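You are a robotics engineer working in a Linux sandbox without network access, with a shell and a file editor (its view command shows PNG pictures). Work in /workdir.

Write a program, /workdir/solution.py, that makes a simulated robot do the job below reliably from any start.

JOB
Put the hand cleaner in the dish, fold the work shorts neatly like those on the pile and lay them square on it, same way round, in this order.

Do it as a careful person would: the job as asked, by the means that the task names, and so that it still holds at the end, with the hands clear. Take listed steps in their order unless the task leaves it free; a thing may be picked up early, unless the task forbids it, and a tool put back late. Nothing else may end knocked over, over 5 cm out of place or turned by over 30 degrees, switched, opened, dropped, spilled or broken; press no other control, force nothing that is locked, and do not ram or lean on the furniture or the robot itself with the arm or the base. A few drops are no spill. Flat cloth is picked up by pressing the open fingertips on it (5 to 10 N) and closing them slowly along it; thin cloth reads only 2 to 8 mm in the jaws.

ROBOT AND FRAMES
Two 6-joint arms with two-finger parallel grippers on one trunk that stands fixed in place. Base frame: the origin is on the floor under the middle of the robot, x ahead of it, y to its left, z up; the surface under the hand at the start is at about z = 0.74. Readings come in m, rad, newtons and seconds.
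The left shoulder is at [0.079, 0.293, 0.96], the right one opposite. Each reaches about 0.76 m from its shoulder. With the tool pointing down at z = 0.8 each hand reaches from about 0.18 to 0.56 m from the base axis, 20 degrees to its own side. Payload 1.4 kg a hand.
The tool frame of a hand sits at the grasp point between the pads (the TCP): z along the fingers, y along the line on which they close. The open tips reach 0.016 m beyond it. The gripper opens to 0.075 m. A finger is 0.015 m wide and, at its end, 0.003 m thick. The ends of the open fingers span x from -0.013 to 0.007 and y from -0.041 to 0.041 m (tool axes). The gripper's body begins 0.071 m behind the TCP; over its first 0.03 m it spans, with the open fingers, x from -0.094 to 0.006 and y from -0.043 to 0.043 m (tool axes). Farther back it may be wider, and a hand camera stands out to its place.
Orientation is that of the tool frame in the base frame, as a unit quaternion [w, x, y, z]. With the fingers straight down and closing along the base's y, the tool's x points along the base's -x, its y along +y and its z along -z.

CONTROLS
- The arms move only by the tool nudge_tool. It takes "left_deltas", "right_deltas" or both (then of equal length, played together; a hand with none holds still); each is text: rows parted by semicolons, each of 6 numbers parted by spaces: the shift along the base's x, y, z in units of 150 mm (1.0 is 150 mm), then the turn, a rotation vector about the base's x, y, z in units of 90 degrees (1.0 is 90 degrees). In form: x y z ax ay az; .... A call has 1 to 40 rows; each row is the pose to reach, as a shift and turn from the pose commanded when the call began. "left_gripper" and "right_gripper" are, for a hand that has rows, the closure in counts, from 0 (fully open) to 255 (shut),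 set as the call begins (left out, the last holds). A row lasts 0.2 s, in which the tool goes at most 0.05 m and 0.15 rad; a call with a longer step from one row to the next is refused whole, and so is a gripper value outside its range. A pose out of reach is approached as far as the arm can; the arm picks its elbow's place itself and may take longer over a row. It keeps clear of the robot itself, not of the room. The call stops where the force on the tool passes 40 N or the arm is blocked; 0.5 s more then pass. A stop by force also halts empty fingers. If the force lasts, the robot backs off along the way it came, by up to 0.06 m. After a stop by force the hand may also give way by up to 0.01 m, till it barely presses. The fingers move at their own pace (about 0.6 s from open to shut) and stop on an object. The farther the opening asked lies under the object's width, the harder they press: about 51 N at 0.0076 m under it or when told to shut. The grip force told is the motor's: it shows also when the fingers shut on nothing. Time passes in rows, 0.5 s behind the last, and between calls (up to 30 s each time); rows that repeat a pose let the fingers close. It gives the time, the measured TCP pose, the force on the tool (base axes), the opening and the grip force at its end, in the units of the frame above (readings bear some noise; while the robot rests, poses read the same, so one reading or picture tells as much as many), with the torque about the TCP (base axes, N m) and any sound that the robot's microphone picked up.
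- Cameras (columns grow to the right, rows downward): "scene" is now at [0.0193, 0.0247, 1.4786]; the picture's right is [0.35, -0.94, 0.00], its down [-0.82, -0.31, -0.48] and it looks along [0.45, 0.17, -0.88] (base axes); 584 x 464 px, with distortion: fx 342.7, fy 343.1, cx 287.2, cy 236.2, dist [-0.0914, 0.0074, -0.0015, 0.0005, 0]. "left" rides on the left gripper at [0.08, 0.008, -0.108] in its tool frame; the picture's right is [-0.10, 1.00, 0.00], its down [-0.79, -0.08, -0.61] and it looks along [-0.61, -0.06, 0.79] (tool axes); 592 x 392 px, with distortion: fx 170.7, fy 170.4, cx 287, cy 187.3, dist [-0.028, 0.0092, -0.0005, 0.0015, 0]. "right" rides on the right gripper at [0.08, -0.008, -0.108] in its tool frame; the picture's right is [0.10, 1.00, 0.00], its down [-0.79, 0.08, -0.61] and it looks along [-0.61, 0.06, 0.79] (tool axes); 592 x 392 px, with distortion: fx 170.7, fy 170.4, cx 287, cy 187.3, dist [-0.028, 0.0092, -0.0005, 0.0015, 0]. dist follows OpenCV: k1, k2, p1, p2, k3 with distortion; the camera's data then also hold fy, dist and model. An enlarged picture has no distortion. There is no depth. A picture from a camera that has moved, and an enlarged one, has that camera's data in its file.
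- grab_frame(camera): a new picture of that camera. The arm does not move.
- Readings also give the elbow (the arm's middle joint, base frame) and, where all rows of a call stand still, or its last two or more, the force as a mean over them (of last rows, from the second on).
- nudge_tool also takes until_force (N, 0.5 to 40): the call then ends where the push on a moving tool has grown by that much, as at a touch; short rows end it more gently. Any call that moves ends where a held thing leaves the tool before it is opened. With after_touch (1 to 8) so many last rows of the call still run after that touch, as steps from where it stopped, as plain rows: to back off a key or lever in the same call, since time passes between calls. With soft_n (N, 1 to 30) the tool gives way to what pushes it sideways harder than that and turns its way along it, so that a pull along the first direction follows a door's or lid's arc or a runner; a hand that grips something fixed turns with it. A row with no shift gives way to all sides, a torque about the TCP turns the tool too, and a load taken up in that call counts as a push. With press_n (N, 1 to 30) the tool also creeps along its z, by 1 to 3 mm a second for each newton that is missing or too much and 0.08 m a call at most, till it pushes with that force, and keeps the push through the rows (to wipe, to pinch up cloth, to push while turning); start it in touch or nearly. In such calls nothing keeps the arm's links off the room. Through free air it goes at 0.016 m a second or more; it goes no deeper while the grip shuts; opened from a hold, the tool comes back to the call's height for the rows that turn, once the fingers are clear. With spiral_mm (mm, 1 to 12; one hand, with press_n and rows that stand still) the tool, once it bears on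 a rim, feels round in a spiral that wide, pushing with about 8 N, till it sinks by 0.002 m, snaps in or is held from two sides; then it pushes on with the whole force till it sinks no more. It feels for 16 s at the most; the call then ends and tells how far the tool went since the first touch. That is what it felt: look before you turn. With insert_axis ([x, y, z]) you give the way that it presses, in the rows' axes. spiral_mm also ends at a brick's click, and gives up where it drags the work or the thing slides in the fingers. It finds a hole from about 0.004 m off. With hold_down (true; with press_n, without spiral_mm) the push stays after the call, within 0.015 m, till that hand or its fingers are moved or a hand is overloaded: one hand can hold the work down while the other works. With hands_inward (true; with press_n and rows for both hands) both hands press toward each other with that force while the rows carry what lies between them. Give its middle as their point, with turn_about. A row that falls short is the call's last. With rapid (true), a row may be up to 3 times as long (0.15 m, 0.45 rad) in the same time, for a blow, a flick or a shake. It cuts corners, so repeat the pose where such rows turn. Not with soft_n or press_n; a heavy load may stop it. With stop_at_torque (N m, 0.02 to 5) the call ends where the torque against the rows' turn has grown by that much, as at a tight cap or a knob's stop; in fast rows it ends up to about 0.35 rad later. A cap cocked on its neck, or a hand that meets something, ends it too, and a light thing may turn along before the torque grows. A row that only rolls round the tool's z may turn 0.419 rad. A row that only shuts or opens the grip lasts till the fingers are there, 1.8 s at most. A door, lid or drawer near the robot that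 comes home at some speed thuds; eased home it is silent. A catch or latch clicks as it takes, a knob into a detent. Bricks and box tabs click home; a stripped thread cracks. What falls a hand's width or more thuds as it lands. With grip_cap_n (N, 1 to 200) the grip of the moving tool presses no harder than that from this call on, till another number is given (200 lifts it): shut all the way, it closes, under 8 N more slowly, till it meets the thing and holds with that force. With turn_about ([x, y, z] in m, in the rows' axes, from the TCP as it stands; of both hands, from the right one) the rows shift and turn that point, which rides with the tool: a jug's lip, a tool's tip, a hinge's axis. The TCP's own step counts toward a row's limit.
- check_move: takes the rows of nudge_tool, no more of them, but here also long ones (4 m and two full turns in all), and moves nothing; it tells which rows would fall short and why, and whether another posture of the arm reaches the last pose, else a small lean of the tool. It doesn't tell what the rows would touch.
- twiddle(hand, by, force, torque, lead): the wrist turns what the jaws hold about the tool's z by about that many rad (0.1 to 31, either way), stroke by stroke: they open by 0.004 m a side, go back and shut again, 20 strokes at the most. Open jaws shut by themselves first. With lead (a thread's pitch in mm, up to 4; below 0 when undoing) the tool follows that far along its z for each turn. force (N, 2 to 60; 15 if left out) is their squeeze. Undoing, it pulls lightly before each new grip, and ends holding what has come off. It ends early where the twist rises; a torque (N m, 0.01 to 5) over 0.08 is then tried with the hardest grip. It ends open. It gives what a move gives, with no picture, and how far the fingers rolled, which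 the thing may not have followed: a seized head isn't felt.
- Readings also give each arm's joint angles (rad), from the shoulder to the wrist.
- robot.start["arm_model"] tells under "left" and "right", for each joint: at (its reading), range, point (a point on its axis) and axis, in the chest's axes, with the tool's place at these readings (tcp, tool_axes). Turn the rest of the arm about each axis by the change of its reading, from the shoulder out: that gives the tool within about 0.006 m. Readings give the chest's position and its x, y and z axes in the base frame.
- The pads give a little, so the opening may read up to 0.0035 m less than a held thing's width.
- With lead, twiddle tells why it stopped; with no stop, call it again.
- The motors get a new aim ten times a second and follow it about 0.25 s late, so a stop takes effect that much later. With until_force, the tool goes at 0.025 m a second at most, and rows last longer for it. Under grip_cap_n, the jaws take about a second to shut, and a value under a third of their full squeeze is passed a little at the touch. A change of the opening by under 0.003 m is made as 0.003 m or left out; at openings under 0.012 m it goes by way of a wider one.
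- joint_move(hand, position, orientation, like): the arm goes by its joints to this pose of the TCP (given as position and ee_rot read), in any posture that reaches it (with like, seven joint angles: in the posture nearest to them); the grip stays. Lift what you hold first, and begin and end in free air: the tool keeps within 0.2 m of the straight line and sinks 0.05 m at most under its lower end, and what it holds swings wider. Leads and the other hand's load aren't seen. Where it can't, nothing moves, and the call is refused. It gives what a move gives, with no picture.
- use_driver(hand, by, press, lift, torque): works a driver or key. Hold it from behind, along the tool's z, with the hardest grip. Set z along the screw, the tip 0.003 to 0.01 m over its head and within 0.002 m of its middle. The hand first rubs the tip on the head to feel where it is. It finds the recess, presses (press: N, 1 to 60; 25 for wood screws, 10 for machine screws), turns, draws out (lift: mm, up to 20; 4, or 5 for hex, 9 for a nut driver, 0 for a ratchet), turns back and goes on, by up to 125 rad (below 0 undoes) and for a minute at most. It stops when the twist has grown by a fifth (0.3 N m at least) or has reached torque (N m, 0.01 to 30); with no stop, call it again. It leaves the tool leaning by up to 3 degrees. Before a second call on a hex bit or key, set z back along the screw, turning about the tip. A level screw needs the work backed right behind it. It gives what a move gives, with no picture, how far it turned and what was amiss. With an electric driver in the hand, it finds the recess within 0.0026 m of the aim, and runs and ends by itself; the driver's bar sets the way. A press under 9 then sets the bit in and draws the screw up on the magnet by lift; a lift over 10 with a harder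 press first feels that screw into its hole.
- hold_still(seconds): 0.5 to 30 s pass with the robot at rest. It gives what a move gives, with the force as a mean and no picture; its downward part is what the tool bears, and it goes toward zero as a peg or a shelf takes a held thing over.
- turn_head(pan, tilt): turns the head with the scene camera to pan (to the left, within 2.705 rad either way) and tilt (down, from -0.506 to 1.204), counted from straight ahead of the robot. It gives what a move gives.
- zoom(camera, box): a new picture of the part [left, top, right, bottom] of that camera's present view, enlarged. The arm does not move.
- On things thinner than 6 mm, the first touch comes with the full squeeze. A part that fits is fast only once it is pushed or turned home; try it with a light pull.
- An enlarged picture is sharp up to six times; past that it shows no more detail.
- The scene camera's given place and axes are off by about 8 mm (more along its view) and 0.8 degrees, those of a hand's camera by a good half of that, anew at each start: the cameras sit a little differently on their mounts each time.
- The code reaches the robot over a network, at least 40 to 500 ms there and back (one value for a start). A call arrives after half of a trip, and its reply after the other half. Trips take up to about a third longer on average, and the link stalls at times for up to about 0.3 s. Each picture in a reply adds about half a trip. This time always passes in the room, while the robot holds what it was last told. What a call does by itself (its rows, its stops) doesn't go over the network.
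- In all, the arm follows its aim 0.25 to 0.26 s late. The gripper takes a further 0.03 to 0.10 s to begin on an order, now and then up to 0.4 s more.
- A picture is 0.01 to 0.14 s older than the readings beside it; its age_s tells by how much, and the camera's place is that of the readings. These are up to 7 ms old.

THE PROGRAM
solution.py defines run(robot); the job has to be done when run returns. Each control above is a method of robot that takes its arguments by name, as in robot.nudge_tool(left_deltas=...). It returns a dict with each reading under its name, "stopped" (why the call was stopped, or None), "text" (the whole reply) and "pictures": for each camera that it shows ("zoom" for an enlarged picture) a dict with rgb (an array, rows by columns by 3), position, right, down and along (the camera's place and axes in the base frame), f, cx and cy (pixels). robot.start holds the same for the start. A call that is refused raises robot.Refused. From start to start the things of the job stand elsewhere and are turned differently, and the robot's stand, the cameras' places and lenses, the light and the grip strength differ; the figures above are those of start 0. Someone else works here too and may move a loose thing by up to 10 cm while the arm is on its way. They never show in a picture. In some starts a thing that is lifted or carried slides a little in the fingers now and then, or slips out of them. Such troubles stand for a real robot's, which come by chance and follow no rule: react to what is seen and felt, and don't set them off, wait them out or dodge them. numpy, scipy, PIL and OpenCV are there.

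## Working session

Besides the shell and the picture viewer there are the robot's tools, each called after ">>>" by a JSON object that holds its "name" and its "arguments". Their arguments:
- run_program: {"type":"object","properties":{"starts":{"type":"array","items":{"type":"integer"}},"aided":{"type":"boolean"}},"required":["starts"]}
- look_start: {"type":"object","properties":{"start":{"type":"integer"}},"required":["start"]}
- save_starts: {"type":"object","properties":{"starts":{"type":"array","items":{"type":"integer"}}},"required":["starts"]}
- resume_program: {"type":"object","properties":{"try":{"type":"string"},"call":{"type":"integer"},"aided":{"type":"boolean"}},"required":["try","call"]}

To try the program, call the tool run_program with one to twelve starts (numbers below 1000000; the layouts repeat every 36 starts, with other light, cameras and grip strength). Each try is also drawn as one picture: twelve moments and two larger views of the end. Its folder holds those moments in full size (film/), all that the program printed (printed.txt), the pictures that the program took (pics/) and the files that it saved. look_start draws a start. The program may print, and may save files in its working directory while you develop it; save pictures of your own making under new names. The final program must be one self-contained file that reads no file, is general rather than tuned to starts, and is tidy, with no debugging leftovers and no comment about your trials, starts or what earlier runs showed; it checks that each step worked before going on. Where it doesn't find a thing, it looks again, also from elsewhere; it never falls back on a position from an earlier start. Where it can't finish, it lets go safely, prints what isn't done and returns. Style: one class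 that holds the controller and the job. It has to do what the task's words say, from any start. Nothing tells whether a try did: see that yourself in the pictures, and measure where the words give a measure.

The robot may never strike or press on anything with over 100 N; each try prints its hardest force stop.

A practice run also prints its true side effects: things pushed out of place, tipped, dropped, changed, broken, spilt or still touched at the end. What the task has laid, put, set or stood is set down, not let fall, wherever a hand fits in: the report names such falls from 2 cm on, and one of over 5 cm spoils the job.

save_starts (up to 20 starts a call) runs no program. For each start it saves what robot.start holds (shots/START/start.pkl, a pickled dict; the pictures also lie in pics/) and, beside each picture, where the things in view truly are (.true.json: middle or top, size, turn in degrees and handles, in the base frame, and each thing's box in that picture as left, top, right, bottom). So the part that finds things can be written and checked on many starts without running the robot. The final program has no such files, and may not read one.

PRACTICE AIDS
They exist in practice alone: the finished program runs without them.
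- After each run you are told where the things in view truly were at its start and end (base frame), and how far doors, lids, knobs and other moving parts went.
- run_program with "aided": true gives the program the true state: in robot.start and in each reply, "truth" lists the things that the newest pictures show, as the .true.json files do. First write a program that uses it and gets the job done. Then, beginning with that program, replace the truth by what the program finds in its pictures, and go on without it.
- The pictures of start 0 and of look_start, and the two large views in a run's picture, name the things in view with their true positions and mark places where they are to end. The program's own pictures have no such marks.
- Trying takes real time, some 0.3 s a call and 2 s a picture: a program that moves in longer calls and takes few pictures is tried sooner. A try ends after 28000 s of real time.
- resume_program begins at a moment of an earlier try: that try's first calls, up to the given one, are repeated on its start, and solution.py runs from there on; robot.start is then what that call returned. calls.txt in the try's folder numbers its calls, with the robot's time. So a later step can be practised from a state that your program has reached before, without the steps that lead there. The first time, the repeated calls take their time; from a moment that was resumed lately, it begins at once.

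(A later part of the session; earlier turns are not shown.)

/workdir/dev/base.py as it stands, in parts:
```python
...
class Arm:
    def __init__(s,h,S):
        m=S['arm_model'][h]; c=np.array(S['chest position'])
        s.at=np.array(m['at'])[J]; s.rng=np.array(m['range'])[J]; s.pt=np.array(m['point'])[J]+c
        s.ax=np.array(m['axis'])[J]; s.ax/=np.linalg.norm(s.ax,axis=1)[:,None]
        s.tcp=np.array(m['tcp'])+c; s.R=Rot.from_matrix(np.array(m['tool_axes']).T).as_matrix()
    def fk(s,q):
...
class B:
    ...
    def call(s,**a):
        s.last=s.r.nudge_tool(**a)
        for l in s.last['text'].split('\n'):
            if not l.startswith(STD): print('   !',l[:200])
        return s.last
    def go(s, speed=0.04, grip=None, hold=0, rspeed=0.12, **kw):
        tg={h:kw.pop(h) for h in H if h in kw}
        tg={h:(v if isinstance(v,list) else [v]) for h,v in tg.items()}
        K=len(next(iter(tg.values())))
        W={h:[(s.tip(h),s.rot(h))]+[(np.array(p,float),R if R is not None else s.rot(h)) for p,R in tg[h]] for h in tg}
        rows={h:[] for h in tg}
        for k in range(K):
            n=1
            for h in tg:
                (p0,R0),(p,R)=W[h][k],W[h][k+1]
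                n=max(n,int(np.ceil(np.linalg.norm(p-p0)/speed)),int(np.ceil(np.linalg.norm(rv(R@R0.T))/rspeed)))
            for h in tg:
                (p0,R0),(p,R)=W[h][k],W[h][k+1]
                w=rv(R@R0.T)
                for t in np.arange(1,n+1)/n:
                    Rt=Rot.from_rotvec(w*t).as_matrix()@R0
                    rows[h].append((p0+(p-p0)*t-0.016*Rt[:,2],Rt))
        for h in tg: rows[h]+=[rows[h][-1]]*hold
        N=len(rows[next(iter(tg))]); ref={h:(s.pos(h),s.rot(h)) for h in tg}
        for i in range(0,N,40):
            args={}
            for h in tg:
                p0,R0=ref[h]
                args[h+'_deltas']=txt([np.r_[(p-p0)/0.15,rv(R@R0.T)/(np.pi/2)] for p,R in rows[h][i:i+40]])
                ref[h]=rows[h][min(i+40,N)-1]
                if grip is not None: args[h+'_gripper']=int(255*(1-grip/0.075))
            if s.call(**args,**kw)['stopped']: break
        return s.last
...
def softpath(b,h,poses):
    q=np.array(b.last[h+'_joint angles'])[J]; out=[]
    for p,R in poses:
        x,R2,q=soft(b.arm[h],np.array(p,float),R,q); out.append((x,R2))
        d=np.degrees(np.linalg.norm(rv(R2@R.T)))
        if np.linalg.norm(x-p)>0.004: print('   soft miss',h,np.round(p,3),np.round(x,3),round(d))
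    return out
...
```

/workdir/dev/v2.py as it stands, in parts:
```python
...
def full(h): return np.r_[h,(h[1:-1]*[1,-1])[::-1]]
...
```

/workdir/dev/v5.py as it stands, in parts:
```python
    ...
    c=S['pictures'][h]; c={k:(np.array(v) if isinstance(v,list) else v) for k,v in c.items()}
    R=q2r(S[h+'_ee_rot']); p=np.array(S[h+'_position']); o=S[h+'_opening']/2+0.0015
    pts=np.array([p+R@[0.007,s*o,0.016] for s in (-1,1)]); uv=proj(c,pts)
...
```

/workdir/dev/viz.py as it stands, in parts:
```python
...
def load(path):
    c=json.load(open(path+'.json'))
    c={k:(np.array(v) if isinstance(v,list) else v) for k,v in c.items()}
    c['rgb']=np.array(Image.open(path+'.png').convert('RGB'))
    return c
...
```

View /workdir/pics/a.png

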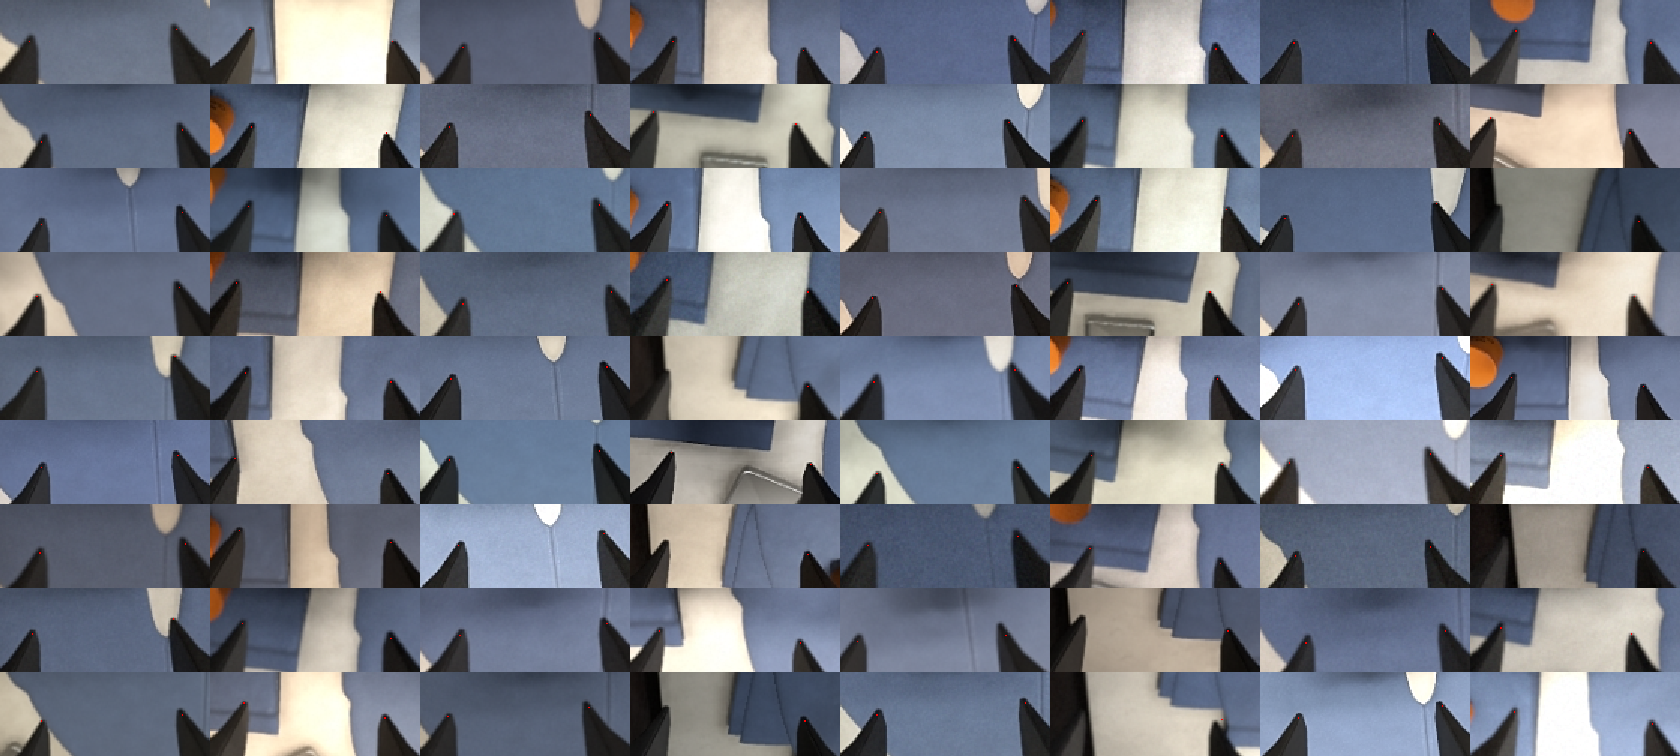

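```bash
cd /workdir && mkdir -p src && cat > src/1_core.py <<'E'
"""Put the hand cleaner in the dish, then fold the work shorts and lay them on the pile."""
import re

import cv2
import numpy as np
from scipy import ndimage, optimize
from scipy.spatial.transform import Rotation

HANDS = ("left", "right")
UP = np.array([0.0, 0.0, 1.0])
JOINTS = [0, 1, 3, 4, 5, 6]     # the entries of the joint readings that move
TIP = 0.016                     # from the TCP to the fingertips
WIDE = 0.075                    # the widest opening

TABLE = 0.74
CLOTH_TOP = TABLE + 0.004
PILE_TOP = TABLE + 0.032
DISH_FLOOR = TABLE + 0.004
DISH_SIZE = 0.11
JAR_RADIUS, JAR_HEIGHT = 0.027, 0.052

# The left half of the flat shorts: (from the hem, from the centre line), crotch first.
HALF = np.array([[191, 0], [179, 12], [158, 18], [0, 35], [0, 317], [167, 303], [192, 287], [248, 281],
                 [300, 267], [348, 249], [398, 226], [445, 200], [485, 197], [481, 150], [481, 0]]) / 1000
OUTLINE = np.r_[HALF, HALF[-2:0:-1] * [1, -1]]
LENGTH = 0.481
FOLDED_LENGTH, FOLDED_WIDTH = 0.272, 0.317

# Top views of the table: the x of each row and the y of each column.
CELL = 0.002
GRID = np.dstack(np.meshgrid(np.arange(0.08, 0.96, CELL), np.arange(-0.70, 0.82, CELL), indexing="ij"))


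class Job:
    """Controller and job. A pose is (fingertip place, tool axes); a frame is (x, y, yaw) on the table."""

    def __init__(self, robot):
        self.robot = robot
        self.state = robot.start
        self.arms = {hand: self.read_arm(robot.start, hand) for hand in HANDS}
        self.shift = {hand: np.zeros(3) for hand in HANDS}      # true fingertip place less the one read
        self.skew = {hand: np.eye(3) for hand in HANDS}         # true tool axes in those read
        self.mount = {hand: None for hand in HANDS}             # error of the hand camera's place, tool axes
        self.head_error = np.zeros(6)                           # turn and shift of the scene camera
        self.scene = self.shorts = self.pile = None
        self.landmarks = []

    # ---------------------------------------------------------------- geometry

    @staticmethod
    def turn(vector):
        return cv2.Rodrigues(np.array(vector, float))[0]

    @staticmethod
    def between(first, second):
        """The rotation vector that takes the first axes to the second."""
        return Rotation.from_matrix(second @ first.T).as_rotvec()

    @staticmethod
    def attitude(heading, pitch=0.0, lean=0.0):
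        """Tool axes from degrees: fingers down, closing across the heading, then pitched along it and leant left."""
        return Rotation.from_euler("ZXY", [heading, lean, -pitch], degrees=True).as_matrix() @ np.diag([-1.0, 1, -1])

    @staticmethod
    def along(heading):
        return np.array([np.cos(np.radians(heading)), np.sin(np.radians(heading)), 0.0])

    def spot(self, frame, u, v, z):
        """The place that lies u along and v to the left in a frame."""
        return np.array([frame[0], frame[1], z]) + u * self.along(frame[2]) + v * self.along(frame[2] + 90)

    def local(self, frame, points):
        """The (u, v) of places in a frame."""
        axes = np.array([self.along(frame[2])[:2], self.along(frame[2] + 90)[:2]])
        return (points[..., :2] - frame[:2]) @ axes.T

    def bearing(self, hand, place):
        """Direction in degrees and distance of a place from an arm's base."""
        x, y = place[:2] - self.arms[hand]["point"][0, :2]
        return np.degrees(np.arctan2(y, x)), np.hypot(x, y)

    # -------------------------------------------------------------- kinematics

    @staticmethod
    def read_arm(start, hand):
        model, chest = start["arm_model"][hand], np.array(start["chest position"])
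        arm = {key: np.array(model[key])[JOINTS] for key in ("at", "range", "point", "axis")}
        arm["point"] += chest
        arm["axis"] /= np.linalg.norm(arm["axis"], axis=1)[:, None]
        arm["range"] += [0.09, -0.09]
        arm["range"][2, 1] = 2.75       # the elbow stays short of stretched
        arm["axes"] = Rotation.from_matrix(np.array(model["tool_axes"]).T).as_matrix()
        arm["tip"] = np.array(model["tcp"]) + chest + TIP * arm["axes"][:, 2]
        return arm

    def forward(self, hand, joints):
        """Fingertip place, tool axes and Jacobian at these joint angles."""
        arm = self.arms[hand]
        turn, shift, points, axes = np.eye(3), np.zeros(3), [], []
        for point, axis, change in zip(arm["point"], arm["axis"], joints - arm["at"]):
            points.append(turn @ point + shift)
            axes.append(turn @ axis)
            step = self.turn(axis * change)
            shift = shift + turn @ (point - step @ point)
            turn = turn @ step
        tip = turn @ arm["tip"] + shift
        return tip, turn @ arm["axes"], np.c_[np.cross(axes, tip - points), axes].T

    def nearest(self, hand, pose, joints):
        """The pose in reach that keeps the fingertips' place and gives up as little of the attitude as it can."""
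        low, high = self.arms[hand]["range"].T
        weight = np.repeat([50.0, 1.0], 3)
        joints = np.clip(joints, low, high)
        for _ in range(60):
            tip, axes, jacobian = self.forward(hand, joints)
            error = weight * np.r_[pose[0] - tip, self.between(axes, pose[1])]
            jacobian, free = weight[:, None] * jacobian, np.ones(6, bool)
            while True:
                used = jacobian * free
                step = np.linalg.solve(used.T @ used + 0.02 * np.eye(6), used.T @ error)
                barred = (joints <= low) & (step < 0) | (joints >= high) & (step > 0)
                if not barred.any():
                    break
                free &= ~barred
            if np.abs(step).max() < 3e-4:
                break
            joints = np.clip(joints + step * min(1.0, 0.15 / np.abs(step).max()), low, high)
        return (tip, axes), joints

    # ------------------------------------------------------------------ motion

    def read_pose(self, hand):
        w, x, y, z = self.state[hand + "_ee_rot"]
        axes = Rotation.from_quat([x, y, z, w]).as_matrix()
        return np.array(self.state[hand + "_position"]) + TIP * axes[:, 2], axes

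    def pose(self, hand):
        """Where the hand is believed to be: its readings with what its camera last showed of their error."""
        tip, axes = self.read_pose(hand)
        return tip + self.shift[hand], axes @ self.skew[hand]

    def opening(self, hand):
        return self.state[hand + "_opening"]

    def subdivide(self, paths, step, angle):
        """Paths of equal length, from their second pose on, in steps no longer than these."""
        rows = {hand: [] for hand in paths}
        for legs in zip(*(zip(path, path[1:]) for path in paths.values())):
            turns = [self.between(a[1], b[1]) for a, b in legs]
            lengths = [np.linalg.norm(b[0] - a[0]) / step for a, b in legs]
            count = int(max(lengths + [np.linalg.norm(turn) / angle for turn in turns])) + 1
            for hand, (a, b), turn in zip(paths, legs, turns):
                rows[hand] += [(a[0] + t * (b[0] - a[0]), self.turn(t * turn) @ a[1])
                               for t in np.arange(1, count + 1) / count]
        return rows

    def feasible(self, hand, path):
        joints = np.array(self.state[hand + "_joint angles"])[JOINTS]
        poses = []
        for pose in path:
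            pose, joints = self.nearest(hand, pose, joints)
            poses.append(pose)
        return poses

    def send(self, rows, opening=None, **options):
        """One call. Rows count from the pose that is read, so the arm's present sag is carried along."""
        for hand, poses in rows.items():
            start, start_axes = self.read_pose(hand)
            deltas = [np.r_[(tip - start - TIP * (axes - start_axes)[:, 2]) / 0.15,
                            self.between(start_axes, axes) / (np.pi / 2)] for tip, axes in poses]
            options[hand + "_deltas"] = "; ".join(" ".join("%.5f" % v for v in row) for row in deltas)
            if opening is not None:
                options[hand + "_gripper"] = int(255 * (1 - opening / WIDE))
        self.state = self.robot.nudge_tool(**options)

    def move(self, goals, speed=0.22, opening=None):
        """Take the hands together through their poses (one, or a list), at m/s. True if they came through."""
        paths = {}
        for hand, goal in goals.items():
            poses = goal if isinstance(goal, list) else [goal]
            paths[hand] = [self.read_pose(hand)] + [(tip - self.shift[hand], axes @ self.skew[hand].T)
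                                                    for tip, axes in poses]
        step = 0.2 * speed
        paths = {hand: self.feasible(hand, path) for hand, path in self.subdivide(paths, step, 0.14).items()}
        for _ in range(6):
            rows = self.subdivide({hand: [self.read_pose(hand)] + path for hand, path in paths.items()}, 0.047, 0.147)
            self.send({hand: poses[:40] for hand, poses in rows.items()}, opening)
            if self.state["stopped"]:
                return False
            short = re.search(r"out of reach.*?row (\d+)", self.state["text"])
            paths = {hand: poses[int(short.group(1)) if short else 40:] for hand, poses in rows.items()}
            if not all(paths.values()):
                return not short
        return False

    def miss(self, hand, goal):
        """How far the hand is from the nearest pose in reach; a turn counts as the way of a point 0.12 m off."""
        goal = self.feasible(hand, [(goal[0] - self.shift[hand], goal[1] @ self.skew[hand].T)])[0]
        tip, axes = self.read_pose(hand)
        return max(np.linalg.norm(goal[0] - tip), 0.12 * np.linalg.norm(self.between(axes, goal[1])))

    def settle(self, goals, within=0.003):
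        """Work off what friction and sag leave between the hands and their poses."""
        for _ in range(4):
            goals = {hand: goal for hand, goal in goals.items() if self.miss(hand, goal) > within}
            if not goals or not self.move(goals, 0.1):
                break

    def stay(self, hands, rows, opening=None, **options):
        self.send({hand: [self.read_pose(hand)] * rows for hand in hands}, opening, **options)

    def rise(self, hands, height, speed=0.15, opening=None):
        return self.move({hand: (self.pose(hand)[0] + height * UP, self.pose(hand)[1]) for hand in hands},
                         speed, opening)

    def park(self, hands=HANDS):
        """Lift the hands out of the scene camera's way."""
        goals = {}
        for hand in hands:
            side = 1 if hand == "left" else -1
            tip, axes = self.pose(hand)
            if tip[2] < 1.12 or side * tip[1] < 0.3:
                first = np.array([np.clip(tip[0], 0.33, 0.55), tip[1], max(tip[2], 0.88)])
                goals[hand] = [(first, axes), (np.array([0.38, 0.31 * side, 1.02]), self.attitude(0, 30)),
                               (np.array([0.40, 0.35 * side, 1.2]), self.attitude(8 * side, 70))]
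        if goals:
            self.move(goals)

E
cat > src/2_vision.py <<'E'
    # ------------------------------------------------------------------ vision

    def prepare(self, picture):
        """A picture with its blueness (tint, 0 on what is grey) and brightness."""
        view = {key: np.array(value) if isinstance(value, list) else value for key, value in picture.items()}
        smooth = cv2.GaussianBlur(view["rgb"].astype(np.float32), (0, 0), 0.6)
        tint, light = np.log((smooth[..., 2] + 10) / (smooth[..., 0] + 10)), smooth.mean(2)
        grey = tint[(light > min(100, np.percentile(light, 70))) & (tint < 0.06)]
        view.update(tint=tint - (np.median(grey) if grey.size else 0), light=light)
        return view

    @staticmethod
    def moved(view, turn, shift, about):
        axes = {key: turn @ view[key] for key in ("right", "down", "along")}
        return dict(view, position=about + shift + turn @ (view["position"] - about), **axes)

    @staticmethod
    def lens(view):
        return np.array([[view["f"], 0, view["cx"]], [0, view["fy"], view["cy"]], [0, 0, 1]]), view["dist"]

    @staticmethod
    def project(view, points):
        offset = points - view["position"]
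        depth = np.maximum(offset @ view["along"], 1e-3)
        x, y = (np.clip(offset @ view[axis] / depth, -2.4, 2.4) for axis in ("right", "down"))
        k1, k2, p1, p2, k3 = view["dist"]
        r = x * x + y * y
        gain = 1 + r * (k1 + r * (k2 + r * k3))
        return np.stack([view["cx"] + view["f"] * (x * gain + 2 * p1 * x * y + p2 * (r + 2 * x * x)),
                         view["cy"] + view["fy"] * (y * gain + 2 * p2 * x * y + p1 * (r + 2 * y * y))], -1)

    def rays(self, view, pixels):
        flat = cv2.undistortPoints(np.array(pixels, float).reshape(-1, 1, 2), *self.lens(view))[:, 0]
        return flat[:, :1] * view["right"] + flat[:, 1:] * view["down"] + view["along"]

    @staticmethod
    def land(origin, rays, z):
        return origin + rays * (z - origin[2]) / np.minimum(rays[:, 2:], -1e-3)

    def top_view(self, view, image, z):
        pixels = self.project(view, np.dstack([GRID, np.full(GRID.shape[:2], z)])).astype(np.float32)
        return cv2.remap(image.astype(np.float32), pixels[..., 0], pixels[..., 1], cv2.INTER_LINEAR)

    @staticmethod
    def lookup(field, points):
        cells = np.moveaxis((points[..., :2] - GRID[0, 0]) / CELL, -1, 0)
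        return ndimage.map_coordinates(field, cells, order=1, mode="nearest")

    @staticmethod
    def distances(mask):
        """The distance from a mask's rim, negative within it."""
        outside, inside = ndimage.distance_transform_edt(~mask), ndimage.distance_transform_edt(mask)
        return CELL * np.where(mask, 0.5 - inside, outside - 0.5)

    @staticmethod
    def off_polygon(polygon, points):
        """The distance from a clockwise polygon, negative within it."""
        sides, offsets = np.roll(polygon, -1, 0) - polygon, points[:, None] - polygon
        share = np.clip((offsets * sides).sum(-1) / (sides * sides).sum(-1), 0, 1)
        gaps = np.linalg.norm(offsets - share[..., None] * sides, axis=-1)
        side, each = gaps.argmin(1), np.arange(len(points))
        cross = sides[side, 0] * offsets[each, side, 1] - sides[side, 1] * offsets[each, side, 0]
        return gaps[each, side] * np.sign(cross)

    @staticmethod
    def blobs(mask, least):
        """The connected parts of a mask, largest first."""
        labels, _ = ndimage.label(mask)
        sizes = np.bincount(labels.ravel())
        return [labels == k for k in np.argsort(-sizes) if k and sizes[k] >= least]

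    @staticmethod
    def blue(view):
        return ndimage.binary_opening((view["tint"] > 0.18) & (view["light"] > 30), iterations=2)

    def cloth_edges(self, view):
        """Rays to where blue cloth ends against the bright table."""
        level = view["tint"] - 0.17
        bright = ndimage.maximum_filter(np.where(level < -0.08, view["light"], 0), 5)
        wanted = ndimage.binary_dilation(self.blue(view), iterations=2) & (bright > 0.55 * np.percentile(bright, 95))
        pixels = []
        for down, right in ((0, 1), (1, 0)):
            here, there = level[:-1, :-1], np.roll(level, (-down, -right), (0, 1))[:-1, :-1]
            row, column = np.nonzero((here * there < 0) & wanted[:-1, :-1])
            share = here[row, column] / (here - there)[row, column]
            pixels.append(np.c_[column + share * right, row + share * down])
        pixels = np.concatenate(pixels)
        return self.rays(view, pixels) if len(pixels) else np.zeros((0, 3))

    def look(self):
        """A new, corrected picture of the scene camera."""
        view = self.prepare(self.robot.grab_frame(camera="scene")["pictures"]["scene"])
        self.scene = self.moved(view, self.turn(self.head_error[:3]), self.head_error[3:], view["position"])
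        return self.scene

    def find_flat_shorts(self):
        """Fit the shorts' outline; its known shape also shows the error of the scene camera's tilt and height."""
        view = self.scene
        parts = self.blobs(self.top_view(view, self.blue(view), CLOTH_TOP) > 0.5, 0.15 / CELL ** 2)
        if not parts:
            return False
        rays = self.cloth_edges(view)
        rays = rays[self.lookup(self.distances(parts[0]), self.land(view["position"], rays, CLOTH_TOP)) < 0.01][::3]

        def misses(x):
            points = self.land(view["position"] + x[3:6], rays @ self.turn(x[:3]).T, CLOTH_TOP)
            return self.off_polygon(OUTLINE, self.local(x[6:9], points)) - x[9]

        centre = GRID[parts[0]].mean(0)
        x = min((np.r_[np.zeros(6), centre - 0.22 * self.along(yaw)[:2], yaw, 0] for yaw in range(-180, 180, 10)),
                key=lambda guess: np.minimum(np.abs(misses(guess)), 0.05).sum())
        for noise in (0.02, 0.002):
            x = optimize.least_squares(
                lambda x: np.r_[np.arcsinh(misses(x) / noise), x[:3] / 0.014, x[3:6] / 0.009, x[9] / 0.0005],
                x, x_scale=[0.01] * 8 + [1, 0.001]).x
        if np.percentile(np.abs(misses(x)), 70) > 0.003:
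            return False
        self.shorts = x[6:9]
        self.head_error += x[:6]
        self.scene = self.moved(view, self.turn(x[:3]), x[3:6], view["position"])
        return True

    def find_pile(self):
        """The frame of the pile's top garment: its near left corner, and the way to its waistband."""
        cloth = self.blue(self.scene) | (self.scene["tint"] < -0.5)
        low, high = (self.top_view(self.scene, cloth, z) > 0.5 for z in (CLOTH_TOP, PILE_TOP))
        flat = self.local(self.shorts, GRID)
        flat = (flat[..., 0] > -0.02) & (np.abs(flat[..., 1]) < self.half_width(flat[..., 0]) + 0.008)
        parts = [part for part in self.blobs(low & high & ~flat, 0.04 / CELL ** 2) if part.sum() < 0.11 / CELL ** 2]
        if not parts:
            return False
        footprint = parts[0]
        columns = np.nonzero(footprint.any(0))[0]
        columns = columns[int(0.5 * len(columns)):int(0.9 * len(columns))]
        far = GRID[len(GRID) - 1 - footprint[::-1, columns].argmax(0), columns]
        yaw = -np.degrees(np.arctan(np.polyfit(far[:, 1], far[:, 0], 1)[0]))
        frame = np.r_[far.mean(0), yaw]
        u, v = self.local(frame, GRID[footprint]).T
        self.pile = np.r_[self.spot(frame, -FOLDED_LENGTH + 0.004, v[np.abs(u + 0.1) < 0.05].max(), 0)[:2], yaw]
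        self.pile_mask = footprint
        return True

    @staticmethod
    def half_width(u):
        return np.interp(u, HALF[4:-2, 0], HALF[4:-2, 1])

    def find_dish(self):
        """The middle of the dish: a grey patch of its size, darker than the table all round it."""
        light, tint = (self.top_view(self.scene, self.scene[key], TABLE + 0.01) for key in ("light", "tint"))
        coloured = ndimage.binary_dilation(tint > 0.15, iterations=3)
        table = ndimage.grey_closing(ndimage.uniform_filter(light, 3), size=(int(0.16 / CELL),) * 2)
        dark = ndimage.binary_closing(((light < 0.84 * table) | (tint < -0.5)) & ~coloured, iterations=2)
        dark = ndimage.binary_opening(ndimage.binary_fill_holes(dark), iterations=3)
        found = []
        for part in self.blobs(dark, 0.006 / CELL ** 2):
            middle, size, _ = cv2.minAreaRect(GRID[part].astype(np.float32))
            error = np.abs(np.array(size) - DISH_SIZE).max()
            if error < 0.025 and table[part].mean() > 0.6 * np.percentile(light, 90):
                found.append((error, *middle, DISH_FLOOR))
        return np.array(min(found)[1:]) if found else None

    def find_jar(self, view, z, slack):
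        """The foot of the hand cleaner, from its orange outline; its height is z, give or take slack."""
        parts = self.blobs(ndimage.binary_opening((view["tint"] < -0.55) & (view["rgb"][..., 0] > 50)), 60)
        parts = [part for part in parts[:4] if np.percentile(view["tint"][part], 25) < -1.0]
        if not parts:
            return None
        pixels = np.argwhere(parts[0])[:, ::-1]
        ring = np.array([self.along(angle) for angle in range(0, 360, 15)])
        rims = np.r_[JAR_RADIUS * ring, JAR_RADIUS * ring + JAR_HEIGHT * UP]
        extents = (pixels @ ring[:, :2].T).max(0) + 0.3
        ray = self.rays(view, pixels.mean(0))[0]
        guess = view["position"] + ray * view["f"] * 0.055 / np.sqrt(len(pixels)) - JAR_HEIGHT / 2 * UP
        return optimize.least_squares(
            lambda foot: np.r_[np.arcsinh((self.project(view, foot + rims) @ ring[:, :2].T).max(0) - extents),
                               3 * (foot[2] - z) / slack], guess, x_scale=0.01).x

    def fit_mount(self, hand, view):
        """Learn the error of a hand camera's place from where it shows the open fingertips."""
        tip, axes = self.read_pose(hand)
        ends = np.array([tip + axes @ [0.007, side * (self.opening(hand) / 2 + 0.0025), 0] for side in (-1, 1)])
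        dark = (np.abs(view["tint"] + 0.1) < 0.3) & (view["light"] < 0.55 * np.percentile(view["light"], 92))
        seen = []
        for u, v in self.project(view, ends).round().astype(int):
            window = ndimage.binary_opening(dark[v - 20:v + 31, u - 20:u + 21], np.ones((2, 2)))
            fingers = [part for part in self.blobs(window, 30) if part[-1].any() and not part[0].any()]
            if not fingers:
                return
            row, column = np.nonzero(fingers[0])
            seen.append([column[row <= row.min() + 2].mean() + u - 20, row.min() + v - 20.5])
        fit = optimize.least_squares(lambda x: np.r_[(self.project(view, ends - axes @ x) - seen).ravel(), x / 0.005],
                                     np.zeros(3), x_scale=0.01)
        if fit.cost < 8:
            self.mount[hand] = fit.x

    def peer(self, hand):
        """A new picture of a hand's camera, placed where that hand is believed to be."""
        view = self.prepare(self.robot.grab_frame(camera=hand)["pictures"][hand])
        if self.mount[hand] is None and self.opening(hand) > 0.07:
            self.fit_mount(hand, view)
        tip, axes = self.read_pose(hand)
        if self.mount[hand] is not None:
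            view["position"] = view["position"] + axes @ self.mount[hand]
        return self.moved(view, axes @ self.skew[hand] @ axes.T, self.shift[hand], tip)

    def map_cloth(self, thickness):
        """Note the outlines of the pile and of the shorts, as thick as given, for the hands to find their way by."""
        blue = self.blue(self.scene)
        levels = (CLOTH_TOP, CLOTH_TOP + thickness)
        shorts = np.all([self.top_view(self.scene, blue, z) > 0.5 for z in levels], 0)
        shorts &= ~ndimage.binary_dilation(self.pile_mask, iterations=8)
        self.shorts_mask = (self.blobs(shorts, 1) or [shorts])[0]
        self.landmarks = [(self.distances(self.shorts_mask), levels),
                          (self.distances(self.pile_mask), (CLOTH_TOP, PILE_TOP - 0.004))]
        light = self.top_view(self.scene, np.where(blue, 255, self.scene["light"]), CLOTH_TOP)
        self.hidden = ndimage.binary_dilation((light < 0.5 * np.percentile(light[light < 250], 90))
                                              & (GRID[..., 0] < 0.24), iterations=8).astype(float)

    def locate(self, hand, view=None):
        """Find where a hand truly is, by laying the cloth's edges in its picture on those of the scene camera."""
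        view = view or self.peer(hand)
        tip, axes = self.pose(hand)
        lever, rays = view["position"] - tip, self.cloth_edges(view)
        points = self.land(view["position"], rays, CLOTH_TOP)
        ranges = np.linalg.norm(points - view["position"], axis=1)
        keep = np.nonzero((ranges < 0.55) & (self.lookup(self.hidden, points) < 0.5))[0]
        if len(keep) < 60:
            return False
        keep = keep[::1 + len(keep) // 300]
        rays, noise = rays[keep], 0.001 + 0.005 * ranges[keep] ** 2 / (view["position"][2] - TABLE)

        def misses(x):
            turn = self.turn(x[:3])
            origin, turned = tip + x[3:] + turn @ lever, rays @ turn.T
            return np.min([self.lookup(field, self.land(origin, turned, z))
                           for field, levels in self.landmarks for z in levels], 0) / noise

        def cost(x, blur):
            lost = misses(x) / blur
            return np.r_[0.3 * np.sign(lost) * np.sqrt(np.log1p(lost ** 2)), x[:3] / 0.06, x[3:5] / 0.015,
                         (x[5] + self.shift[hand][2]) / 0.004]

        x = np.zeros(6)
        for blur in (10, 3, 1):
            x = optimize.least_squares(cost, x, args=(blur,), x_scale=[0.05] * 3 + [0.01] * 3, max_nfev=30).x
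        self.fit_report = (x, np.mean(np.abs(misses(x)) < 2), len(rays))
        if np.mean(np.abs(misses(x)) < 2) < 0.6:
            return False
        self.shift[hand] = self.shift[hand] + x[3:]
        self.skew[hand] = self.read_pose(hand)[1].T @ self.turn(x[:3]) @ axes
        return True

E
cat > dev/off.py <<'E'
import sys,glob,json,pickle,time; sys.path.insert(0,'/workdir/dev')
from viz import load,sheet,Image
exec(''.join(open(p).read() for p in sorted(glob.glob('/workdir/src/[1-9]_*.py'))))
class Fake:
    def __init__(s,st): s.start=pickle.load(open('/workdir/shots/%d/start.pkl'%(st%36),'rb')); s.pic=None
    def grab_frame(s,camera): return {'pictures':{camera:s.pic}}
def truth(st): return json.load(open('/workdir/shots/%d/pics/000_scene.true.json'%(st%36)))['things']
E
cat > dev/t1.py <<'E'
from off import *
for d in sorted(glob.glob('/workdir/runs/017*')):
    st=int(d.split('start')[1]); r=Fake(st); j=Job(r); r.pic=load(sorted(glob.glob(d+'/pics/*scene.png'))[-1][:-4]); T=truth(st)
    t0=time.time(); j.look(); ok=j.find_flat_shorts(),j.find_pile(); dish=j.find_dish(); jar=j.find_jar(j.scene,PILE_TOP,1e-4); j.map_cloth(0); t1=time.time()
    C=np.array([t for t in T if 'neck' in t][0]['own_corners'])[:,:2]; h=(C[0]+C[1])/2; w=(C[2]+C[3])/2; tf=np.r_[h,np.degrees(np.arctan2(*(w-h)[::-1]))]
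    tr=lambda p:j.spot(tf,*j.local(j.shorts,np.array(p)),0)[:2]
    pl=max([t for t in T if t['name'].startswith('folded')],key=lambda t:t['centre'][2]); dt=[t for t in T if t['name']=='dish']; p=dt[0].get('top',dt[0].get('centre')) if dt else [0.623,-0.23]
    m=lambda v:(np.array(v)*1000).round().astype(int)
    s=''
    for hand in HANDS:
        r.pic=r.start['pictures'][hand]; o=j.locate(hand); x,f,n=j.fit_report; s+=' | %s %s %s %.2f'%(o,np.degrees(x[:3]).round(1),m(x[3:]+np.r_[tr(j.read_pose(hand)[0][:2])-j.read_pose(hand)[0][:2],0]),f)
    print(st,ok,'%.1fs'%(t1-t0),'map',m(j.shorts[:2]-h),round(j.shorts[2]-tf[2],1),'jar',m(tr(jar)-T[0]['centre'][:2]),'dish',None if dish is None else m(tr(dish)-p[:2]),'pile',m(tr(j.spot(j.pile,0.139,-0.158,0))-pl['centre'][:2]),round(j.pile[2]-j.shorts[2]+tf[2]-pl['yaw']-90,1),s,'%.1fs'%(time.time()-t1))
E
cd dev && python t1.py
```

```text
0 (True, True) 0.4s map [1 0] 0.7 jar [ 0 -3] dish [-1 -4] pile [-4 -1] -1.1  | True [ 2.1 -1.7 -0.1] [3 1 4] 1.00 | True [-1.5  0.2  1.1] [9 0 1] 0.89 0.1s
13 (True, True) 0.4s map [ 7 -2] -0.2 jar [ 1 -4] dish [ -5 -10] pile [-3  0] -1.5  | True [ 0.  -1.1 -0.7] [2 0 3] 1.00 | True [-2.5  1.  -0. ] [ 0 -6  0] 1.00 0.1s
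15 (True, True) 0.4s map [  0 -10] -0.3 jar [-1 -4] dish [-1 -5] pile [-4 -1] -2.0  | True [ 1.2 -2.  -0.1] [ 3 -1  2] 1.00 | True [ 1.7 -1.   4. ] [ 1 -2  0] 1.00 0.1s
17 (True, True) 0.4s map [18  7] 0.8 jar [ 1 -4] dish [-1 -3] pile [-2  0] 0.6  | True [ 0.  -2.   1.3] [ 1 -2  2] 1.00 | True [ 0.7 -3.7  0.1] [-9 16  0] 0.82 0.1s
20 (True, True) 0.4s map [-1 -7] -0.0 jar [-1 -4] dish [ 0 -8] pile [-2 -1] -0.6  | True [ 3.3  0.2 -1.1] [5 5 2] 1.00 | True [ 4.1 -3.7 -3. ] [ 1 16  1] 0.96 0.2s
25 (True, True) 0.4s map [-15   2] 1.0 jar [-1 -1] dish [-2 -4] pile [-6  0] -2.8  | True [ 0.4 -2.9  0.5] [ 7 -4  3] 1.00 | True [-2.5  1.6  2.5] [ 1 13 -1] 0.97 0.1s
28 (True, True) 0.4s map [-9 -1] 0.7 jar [ 0 -4] dish [-2 -5] pile [-4  0] -0.6  | True [ 2.8  1.4 -0.5] [ 6 12 -1] 1.00 | True [1.2 0.1 4.4] [ 3 -2  2] 1.00 0.1s
31 (True, True) 0.4s map [8 4] 1.1 jar [ 0 -4] dish [-4 -7] pile [-4  0] -1.4  | True [-0.1  0.7 -2.1] [-1  2  6] 1.00 | True [-0.  -3.6  2.1] [0 8 3] 0.99 0.1s
34 (True, True) 0.4s map [11 -5] 0.4 jar [ 0 -3] dish [ 0 -6] pile [-2  2] 0.1  | True [-0.  -4.2  0.9] [ 3 -2  3] 1.00 | True [ 0.2 -2.9 -1.8] [-10  13   1] 0.79 0.1s
35 (True, True) 0.4s map [13 -9] -0.4 jar [-1 -2] dish [-2 -5] pile [-6  0] -1.0  | True [ 1.2  0.9 -3. ] [0 5 2] 1.00 | True [ 0.6  0.6 -2.3] [0 0 3] 0.95 0.1s
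5 (True, True) 0.4s map [6 7] 0.8 jar [-1 -3] dish [-2 -7] pile [-4  0] -0.8  | True [-2.2 -3.1  4.5] [ 2 -7  2] 1.00 | True [-1.7 -0.6  1.6] [-1 -3  0] 1.00 0.1s
7 (True, True) 0.4s map [8 1] 1.0 jar [ 0 -4] dish None pile [-3 -2] -0.5  | True [ 0.3  1.7 -2.8] [1 5 3] 1.00 | True [ 1.4 -5.3  2.1] [0 6 2] 0.96 0.1s
```

```bash
cd /workdir; ls; ls src dev runs; wc -l src/* dev/*.py; cat src/1_core.py
```

```text
dev
pics
runs
shots
solution.py
src
start0
dev:
base.py
c1.py
cal.pkl
k2.py
kin.py
last.py
off.py
s.py
t1.py
v1.py
v2.py
v3.py
v4.py
v5.py
viz.py

runs:
002_start1
004_start0
005_start0
006_start0
006_start2
006_start7
007_start7
008_start2
009_start2
010_start2
011_start2
011_start3
011_start6
011_start8
012_start2
013_start2
014_start2
015_start8
016_start2
016_start3
016_start6
016_start8
017_start0
017_start13
017_start15
017_start17
017_start20
017_start25
017_start28
017_start31
017_start34
017_start35
017_start5
017_start7

src:
1_core.py
2_vision.py
  228 src/1_core.py
  252 src/2_vision.py
  175 dev/base.py
   13 dev/c1.py
   16 dev/k2.py
   31 dev/kin.py
    6 dev/last.py
    7 dev/off.py
    8 dev/s.py
   12 dev/t1.py
   38 dev/v1.py
   49 dev/v2.py
   12 dev/v3.py
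   14 dev/v4.py
   23 dev/v5.py
   40 dev/viz.py
  924 total
"""Put the hand cleaner in the dish, then fold the work shorts and lay them on the pile."""
import re

import cv2
import numpy as np
from scipy import ndimage, optimize
from scipy.spatial.transform import Rotation

HANDS = ("left", "right")
UP = np.array([0.0, 0.0, 1.0])
JOINTS = [0, 1, 3, 4, 5, 6]     # the entries of the joint readings that move
TIP = 0.016                     # from the TCP to the fingertips
WIDE = 0.075                    # the widest opening

TABLE = 0.74
CLOTH_TOP = TABLE + 0.004
PILE_TOP = TABLE + 0.032
DISH_FLOOR = TABLE + 0.004
DISH_SIZE = 0.11
JAR_RADIUS, JAR_HEIGHT = 0.027, 0.052

# The left half of the flat shorts: (from the hem, from the centre line), crotch first.
HALF = np.array([[191, 0], [179, 12], [158, 18], [0, 35], [0, 317], [167, 303], [192, 287], [248, 281],
                 [300, 267], [348, 249], [398, 226], [445, 200], [485, 197], [481, 150], [481, 0]]) / 1000
OUTLINE = np.r_[HALF, HALF[-2:0:-1] * [1, -1]]
LENGTH = 0.481
FOLDED_LENGTH, FOLDED_WIDTH = 0.272, 0.317

# Top views of the table: the x of each row and the y of each column.
CELL = 0.002
GRID = np.dstack(np.meshgrid(np.arange(0.08, 0.96, CELL), np.arange(-0.70, 0.82, CELL), indexing="ij"))


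class Job:
    """Controller and job. A pose is (fingertip place, tool axes); a frame is (x, y, yaw) on the table."""

    def __init__(self, robot):
        self.robot = robot
        self.state = robot.start
        self.arms = {hand: self.read_arm(robot.start, hand) for hand in HANDS}
        self.shift = {hand: np.zeros(3) for hand in HANDS}      # true fingertip place less the one read
        self.skew = {hand: np.eye(3) for hand in HANDS}         # true tool axes in those read
        self.mount = {hand: None for hand in HANDS}             # error of the hand camera's place, tool axes
        self.head_error = np.zeros(6)                           # turn and shift of the scene camera
        self.scene = self.shorts = self.pile = None
        self.landmarks = []

    # ---------------------------------------------------------------- geometry

    @staticmethod
    def turn(vector):
        return cv2.Rodrigues(np.array(vector, float))[0]

    @staticmethod
    def between(first, second):
        """The rotation vector that takes the first axes to the second."""
        return Rotation.from_matrix(second @ first.T).as_rotvec()

    @staticmethod
    def attitude(heading, pitch=0.0, lean=0.0):
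        """Tool axes from degrees: fingers down, closing across the heading, then pitched along it and leant left."""
        return Rotation.from_euler("ZXY", [heading, lean, -pitch], degrees=True).as_matrix() @ np.diag([-1.0, 1, -1])

    @staticmethod
    def along(heading):
        return np.array([np.cos(np.radians(heading)), np.sin(np.radians(heading)), 0.0])

    def spot(self, frame, u, v, z):
        """The place that lies u along and v to the left in a frame."""
        return np.array([frame[0], frame[1], z]) + u * self.along(frame[2]) + v * self.along(frame[2] + 90)

    def local(self, frame, points):
        """The (u, v) of places in a frame."""
        axes = np.array([self.along(frame[2])[:2], self.along(frame[2] + 90)[:2]])
        return (points[..., :2] - frame[:2]) @ axes.T

    def bearing(self, hand, place):
        """Direction in degrees and distance of a place from an arm's base."""
        x, y = place[:2] - self.arms[hand]["point"][0, :2]
        return np.degrees(np.arctan2(y, x)), np.hypot(x, y)

    # -------------------------------------------------------------- kinematics

    @staticmethod
    def read_arm(start, hand):
        model, chest = start["arm_model"][hand], np.array(start["chest position"])
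        arm = {key: np.array(model[key])[JOINTS] for key in ("at", "range", "point", "axis")}
        arm["point"] += chest
        arm["axis"] /= np.linalg.norm(arm["axis"], axis=1)[:, None]
        arm["range"] += [0.09, -0.09]
        arm["range"][2, 1] = 2.75       # the elbow stays short of stretched
        arm["axes"] = Rotation.from_matrix(np.array(model["tool_axes"]).T).as_matrix()
        arm["tip"] = np.array(model["tcp"]) + chest + TIP * arm["axes"][:, 2]
        return arm

    def forward(self, hand, joints):
        """Fingertip place, tool axes and Jacobian at these joint angles."""
        arm = self.arms[hand]
        turn, shift, points, axes = np.eye(3), np.zeros(3), [], []
        for point, axis, change in zip(arm["point"], arm["axis"], joints - arm["at"]):
            points.append(turn @ point + shift)
            axes.append(turn @ axis)
            step = self.turn(axis * change)
            shift = shift + turn @ (point - step @ point)
            turn = turn @ step
        tip = turn @ arm["tip"] + shift
        return tip, turn @ arm["axes"], np.c_[np.cross(axes, tip - points), axes].T

    def nearest(self, hand, pose, joints):
        """The pose in reach that keeps the fingertips' place and gives up as little of the attitude as it can."""
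        low, high = self.arms[hand]["range"].T
        weight = np.repeat([50.0, 1.0], 3)
        joints = np.clip(joints, low, high)
        for _ in range(60):
            tip, axes, jacobian = self.forward(hand, joints)
            error = weight * np.r_[pose[0] - tip, self.between(axes, pose[1])]
            jacobian, free = weight[:, None] * jacobian, np.ones(6, bool)
            while True:
                used = jacobian * free
                step = np.linalg.solve(used.T @ used + 0.02 * np.eye(6), used.T @ error)
                barred = (joints <= low) & (step < 0) | (joints >= high) & (step > 0)
                if not barred.any():
                    break
                free &= ~barred
            if np.abs(step).max() < 3e-4:
                break
            joints = np.clip(joints + step * min(1.0, 0.15 / np.abs(step).max()), low, high)
        return (tip, axes), joints

    # ------------------------------------------------------------------ motion

    def read_pose(self, hand):
        w, x, y, z = self.state[hand + "_ee_rot"]
        axes = Rotation.from_quat([x, y, z, w]).as_matrix()
        return np.array(self.state[hand + "_position"]) + TIP * axes[:, 2], axes

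    def pose(self, hand):
        """Where the hand is believed to be: its readings with what its camera last showed of their error."""
        tip, axes = self.read_pose(hand)
        return tip + self.shift[hand], axes @ self.skew[hand]

    def opening(self, hand):
        return self.state[hand + "_opening"]

    def subdivide(self, paths, step, angle):
        """Paths of equal length, from their second pose on, in steps no longer than these."""
        rows = {hand: [] for hand in paths}
        for legs in zip(*(zip(path, path[1:]) for path in paths.values())):
            turns = [self.between(a[1], b[1]) for a, b in legs]
            lengths = [np.linalg.norm(b[0] - a[0]) / step for a, b in legs]
            count = int(max(lengths + [np.linalg.norm(turn) / angle for turn in turns])) + 1
            for hand, (a, b), turn in zip(paths, legs, turns):
                rows[hand] += [(a[0] + t * (b[0] - a[0]), self.turn(t * turn) @ a[1])
                               for t in np.arange(1, count + 1) / count]
        return rows

    def feasible(self, hand, path):
        joints = np.array(self.state[hand + "_joint angles"])[JOINTS]
        poses = []
        for pose in path:
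            pose, joints = self.nearest(hand, pose, joints)
            poses.append(pose)
        return poses

    def send(self, rows, opening=None, **options):
        """One call. Rows count from the pose that is read, so the arm's present sag is carried along."""
        for hand, poses in rows.items():
            start, start_axes = self.read_pose(hand)
            deltas = [np.r_[(tip - start - TIP * (axes - start_axes)[:, 2]) / 0.15,
                            self.between(start_axes, axes) / (np.pi / 2)] for tip, axes in poses]
            options[hand + "_deltas"] = "; ".join(" ".join("%.5f" % v for v in row) for row in deltas)
            if opening is not None:
                options[hand + "_gripper"] = int(255 * (1 - opening / WIDE))
        self.state = self.robot.nudge_tool(**options)

    def move(self, goals, speed=0.22, opening=None):
        """Take the hands together through their poses (one, or a list), at m/s. True if they came through."""
        paths = {}
        for hand, goal in goals.items():
            poses = goal if isinstance(goal, list) else [goal]
            paths[hand] = [self.read_pose(hand)] + [(tip - self.shift[hand], axes @ self.skew[hand].T)
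                                                    for tip, axes in poses]
        step = 0.2 * speed
        paths = {hand: self.feasible(hand, path) for hand, path in self.subdivide(paths, step, 0.14).items()}
        for _ in range(6):
            rows = self.subdivide({hand: [self.read_pose(hand)] + path for hand, path in paths.items()}, 0.047, 0.147)
            self.send({hand: poses[:40] for hand, poses in rows.items()}, opening)
            if self.state["stopped"]:
                return False
            short = re.search(r"out of reach.*?row (\d+)", self.state["text"])
            paths = {hand: poses[int(short.group(1)) if short else 40:] for hand, poses in rows.items()}
            if not all(paths.values()):
                return not short
        return False

    def miss(self, hand, goal):
        """How far the hand is from the nearest pose in reach; a turn counts as the way of a point 0.12 m off."""
        goal = self.feasible(hand, [(goal[0] - self.shift[hand], goal[1] @ self.skew[hand].T)])[0]
        tip, axes = self.read_pose(hand)
        return max(np.linalg.norm(goal[0] - tip), 0.12 * np.linalg.norm(self.between(axes, goal[1])))

    def settle(self, goals, within=0.003):
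        """Work off what friction and sag leave between the hands and their poses."""
        for _ in range(4):
            goals = {hand: goal for hand, goal in goals.items() if self.miss(hand, goal) > within}
            if not goals or not self.move(goals, 0.1):
                break

    def stay(self, hands, rows, opening=None, **options):
        self.send({hand: [self.read_pose(hand)] * rows for hand in hands}, opening, **options)

    def rise(self, hands, height, speed=0.15, opening=None):
        return self.move({hand: (self.pose(hand)[0] + height * UP, self.pose(hand)[1]) for hand in hands},
                         speed, opening)

    def park(self, hands=HANDS):
        """Lift the hands out of the scene camera's way."""
        goals = {}
        for hand in hands:
            side = 1 if hand == "left" else -1
            tip, axes = self.pose(hand)
            if tip[2] < 1.12 or side * tip[1] < 0.3:
                first = np.array([np.clip(tip[0], 0.33, 0.55), tip[1], max(tip[2], 0.88)])
                goals[hand] = [(first, axes), (np.array([0.38, 0.31 * side, 1.02]), self.attitude(0, 30)),
                               (np.array([0.40, 0.35 * side, 1.2]), self.attitude(8 * side, 70))]
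        if goals:
            self.move(goals)
```

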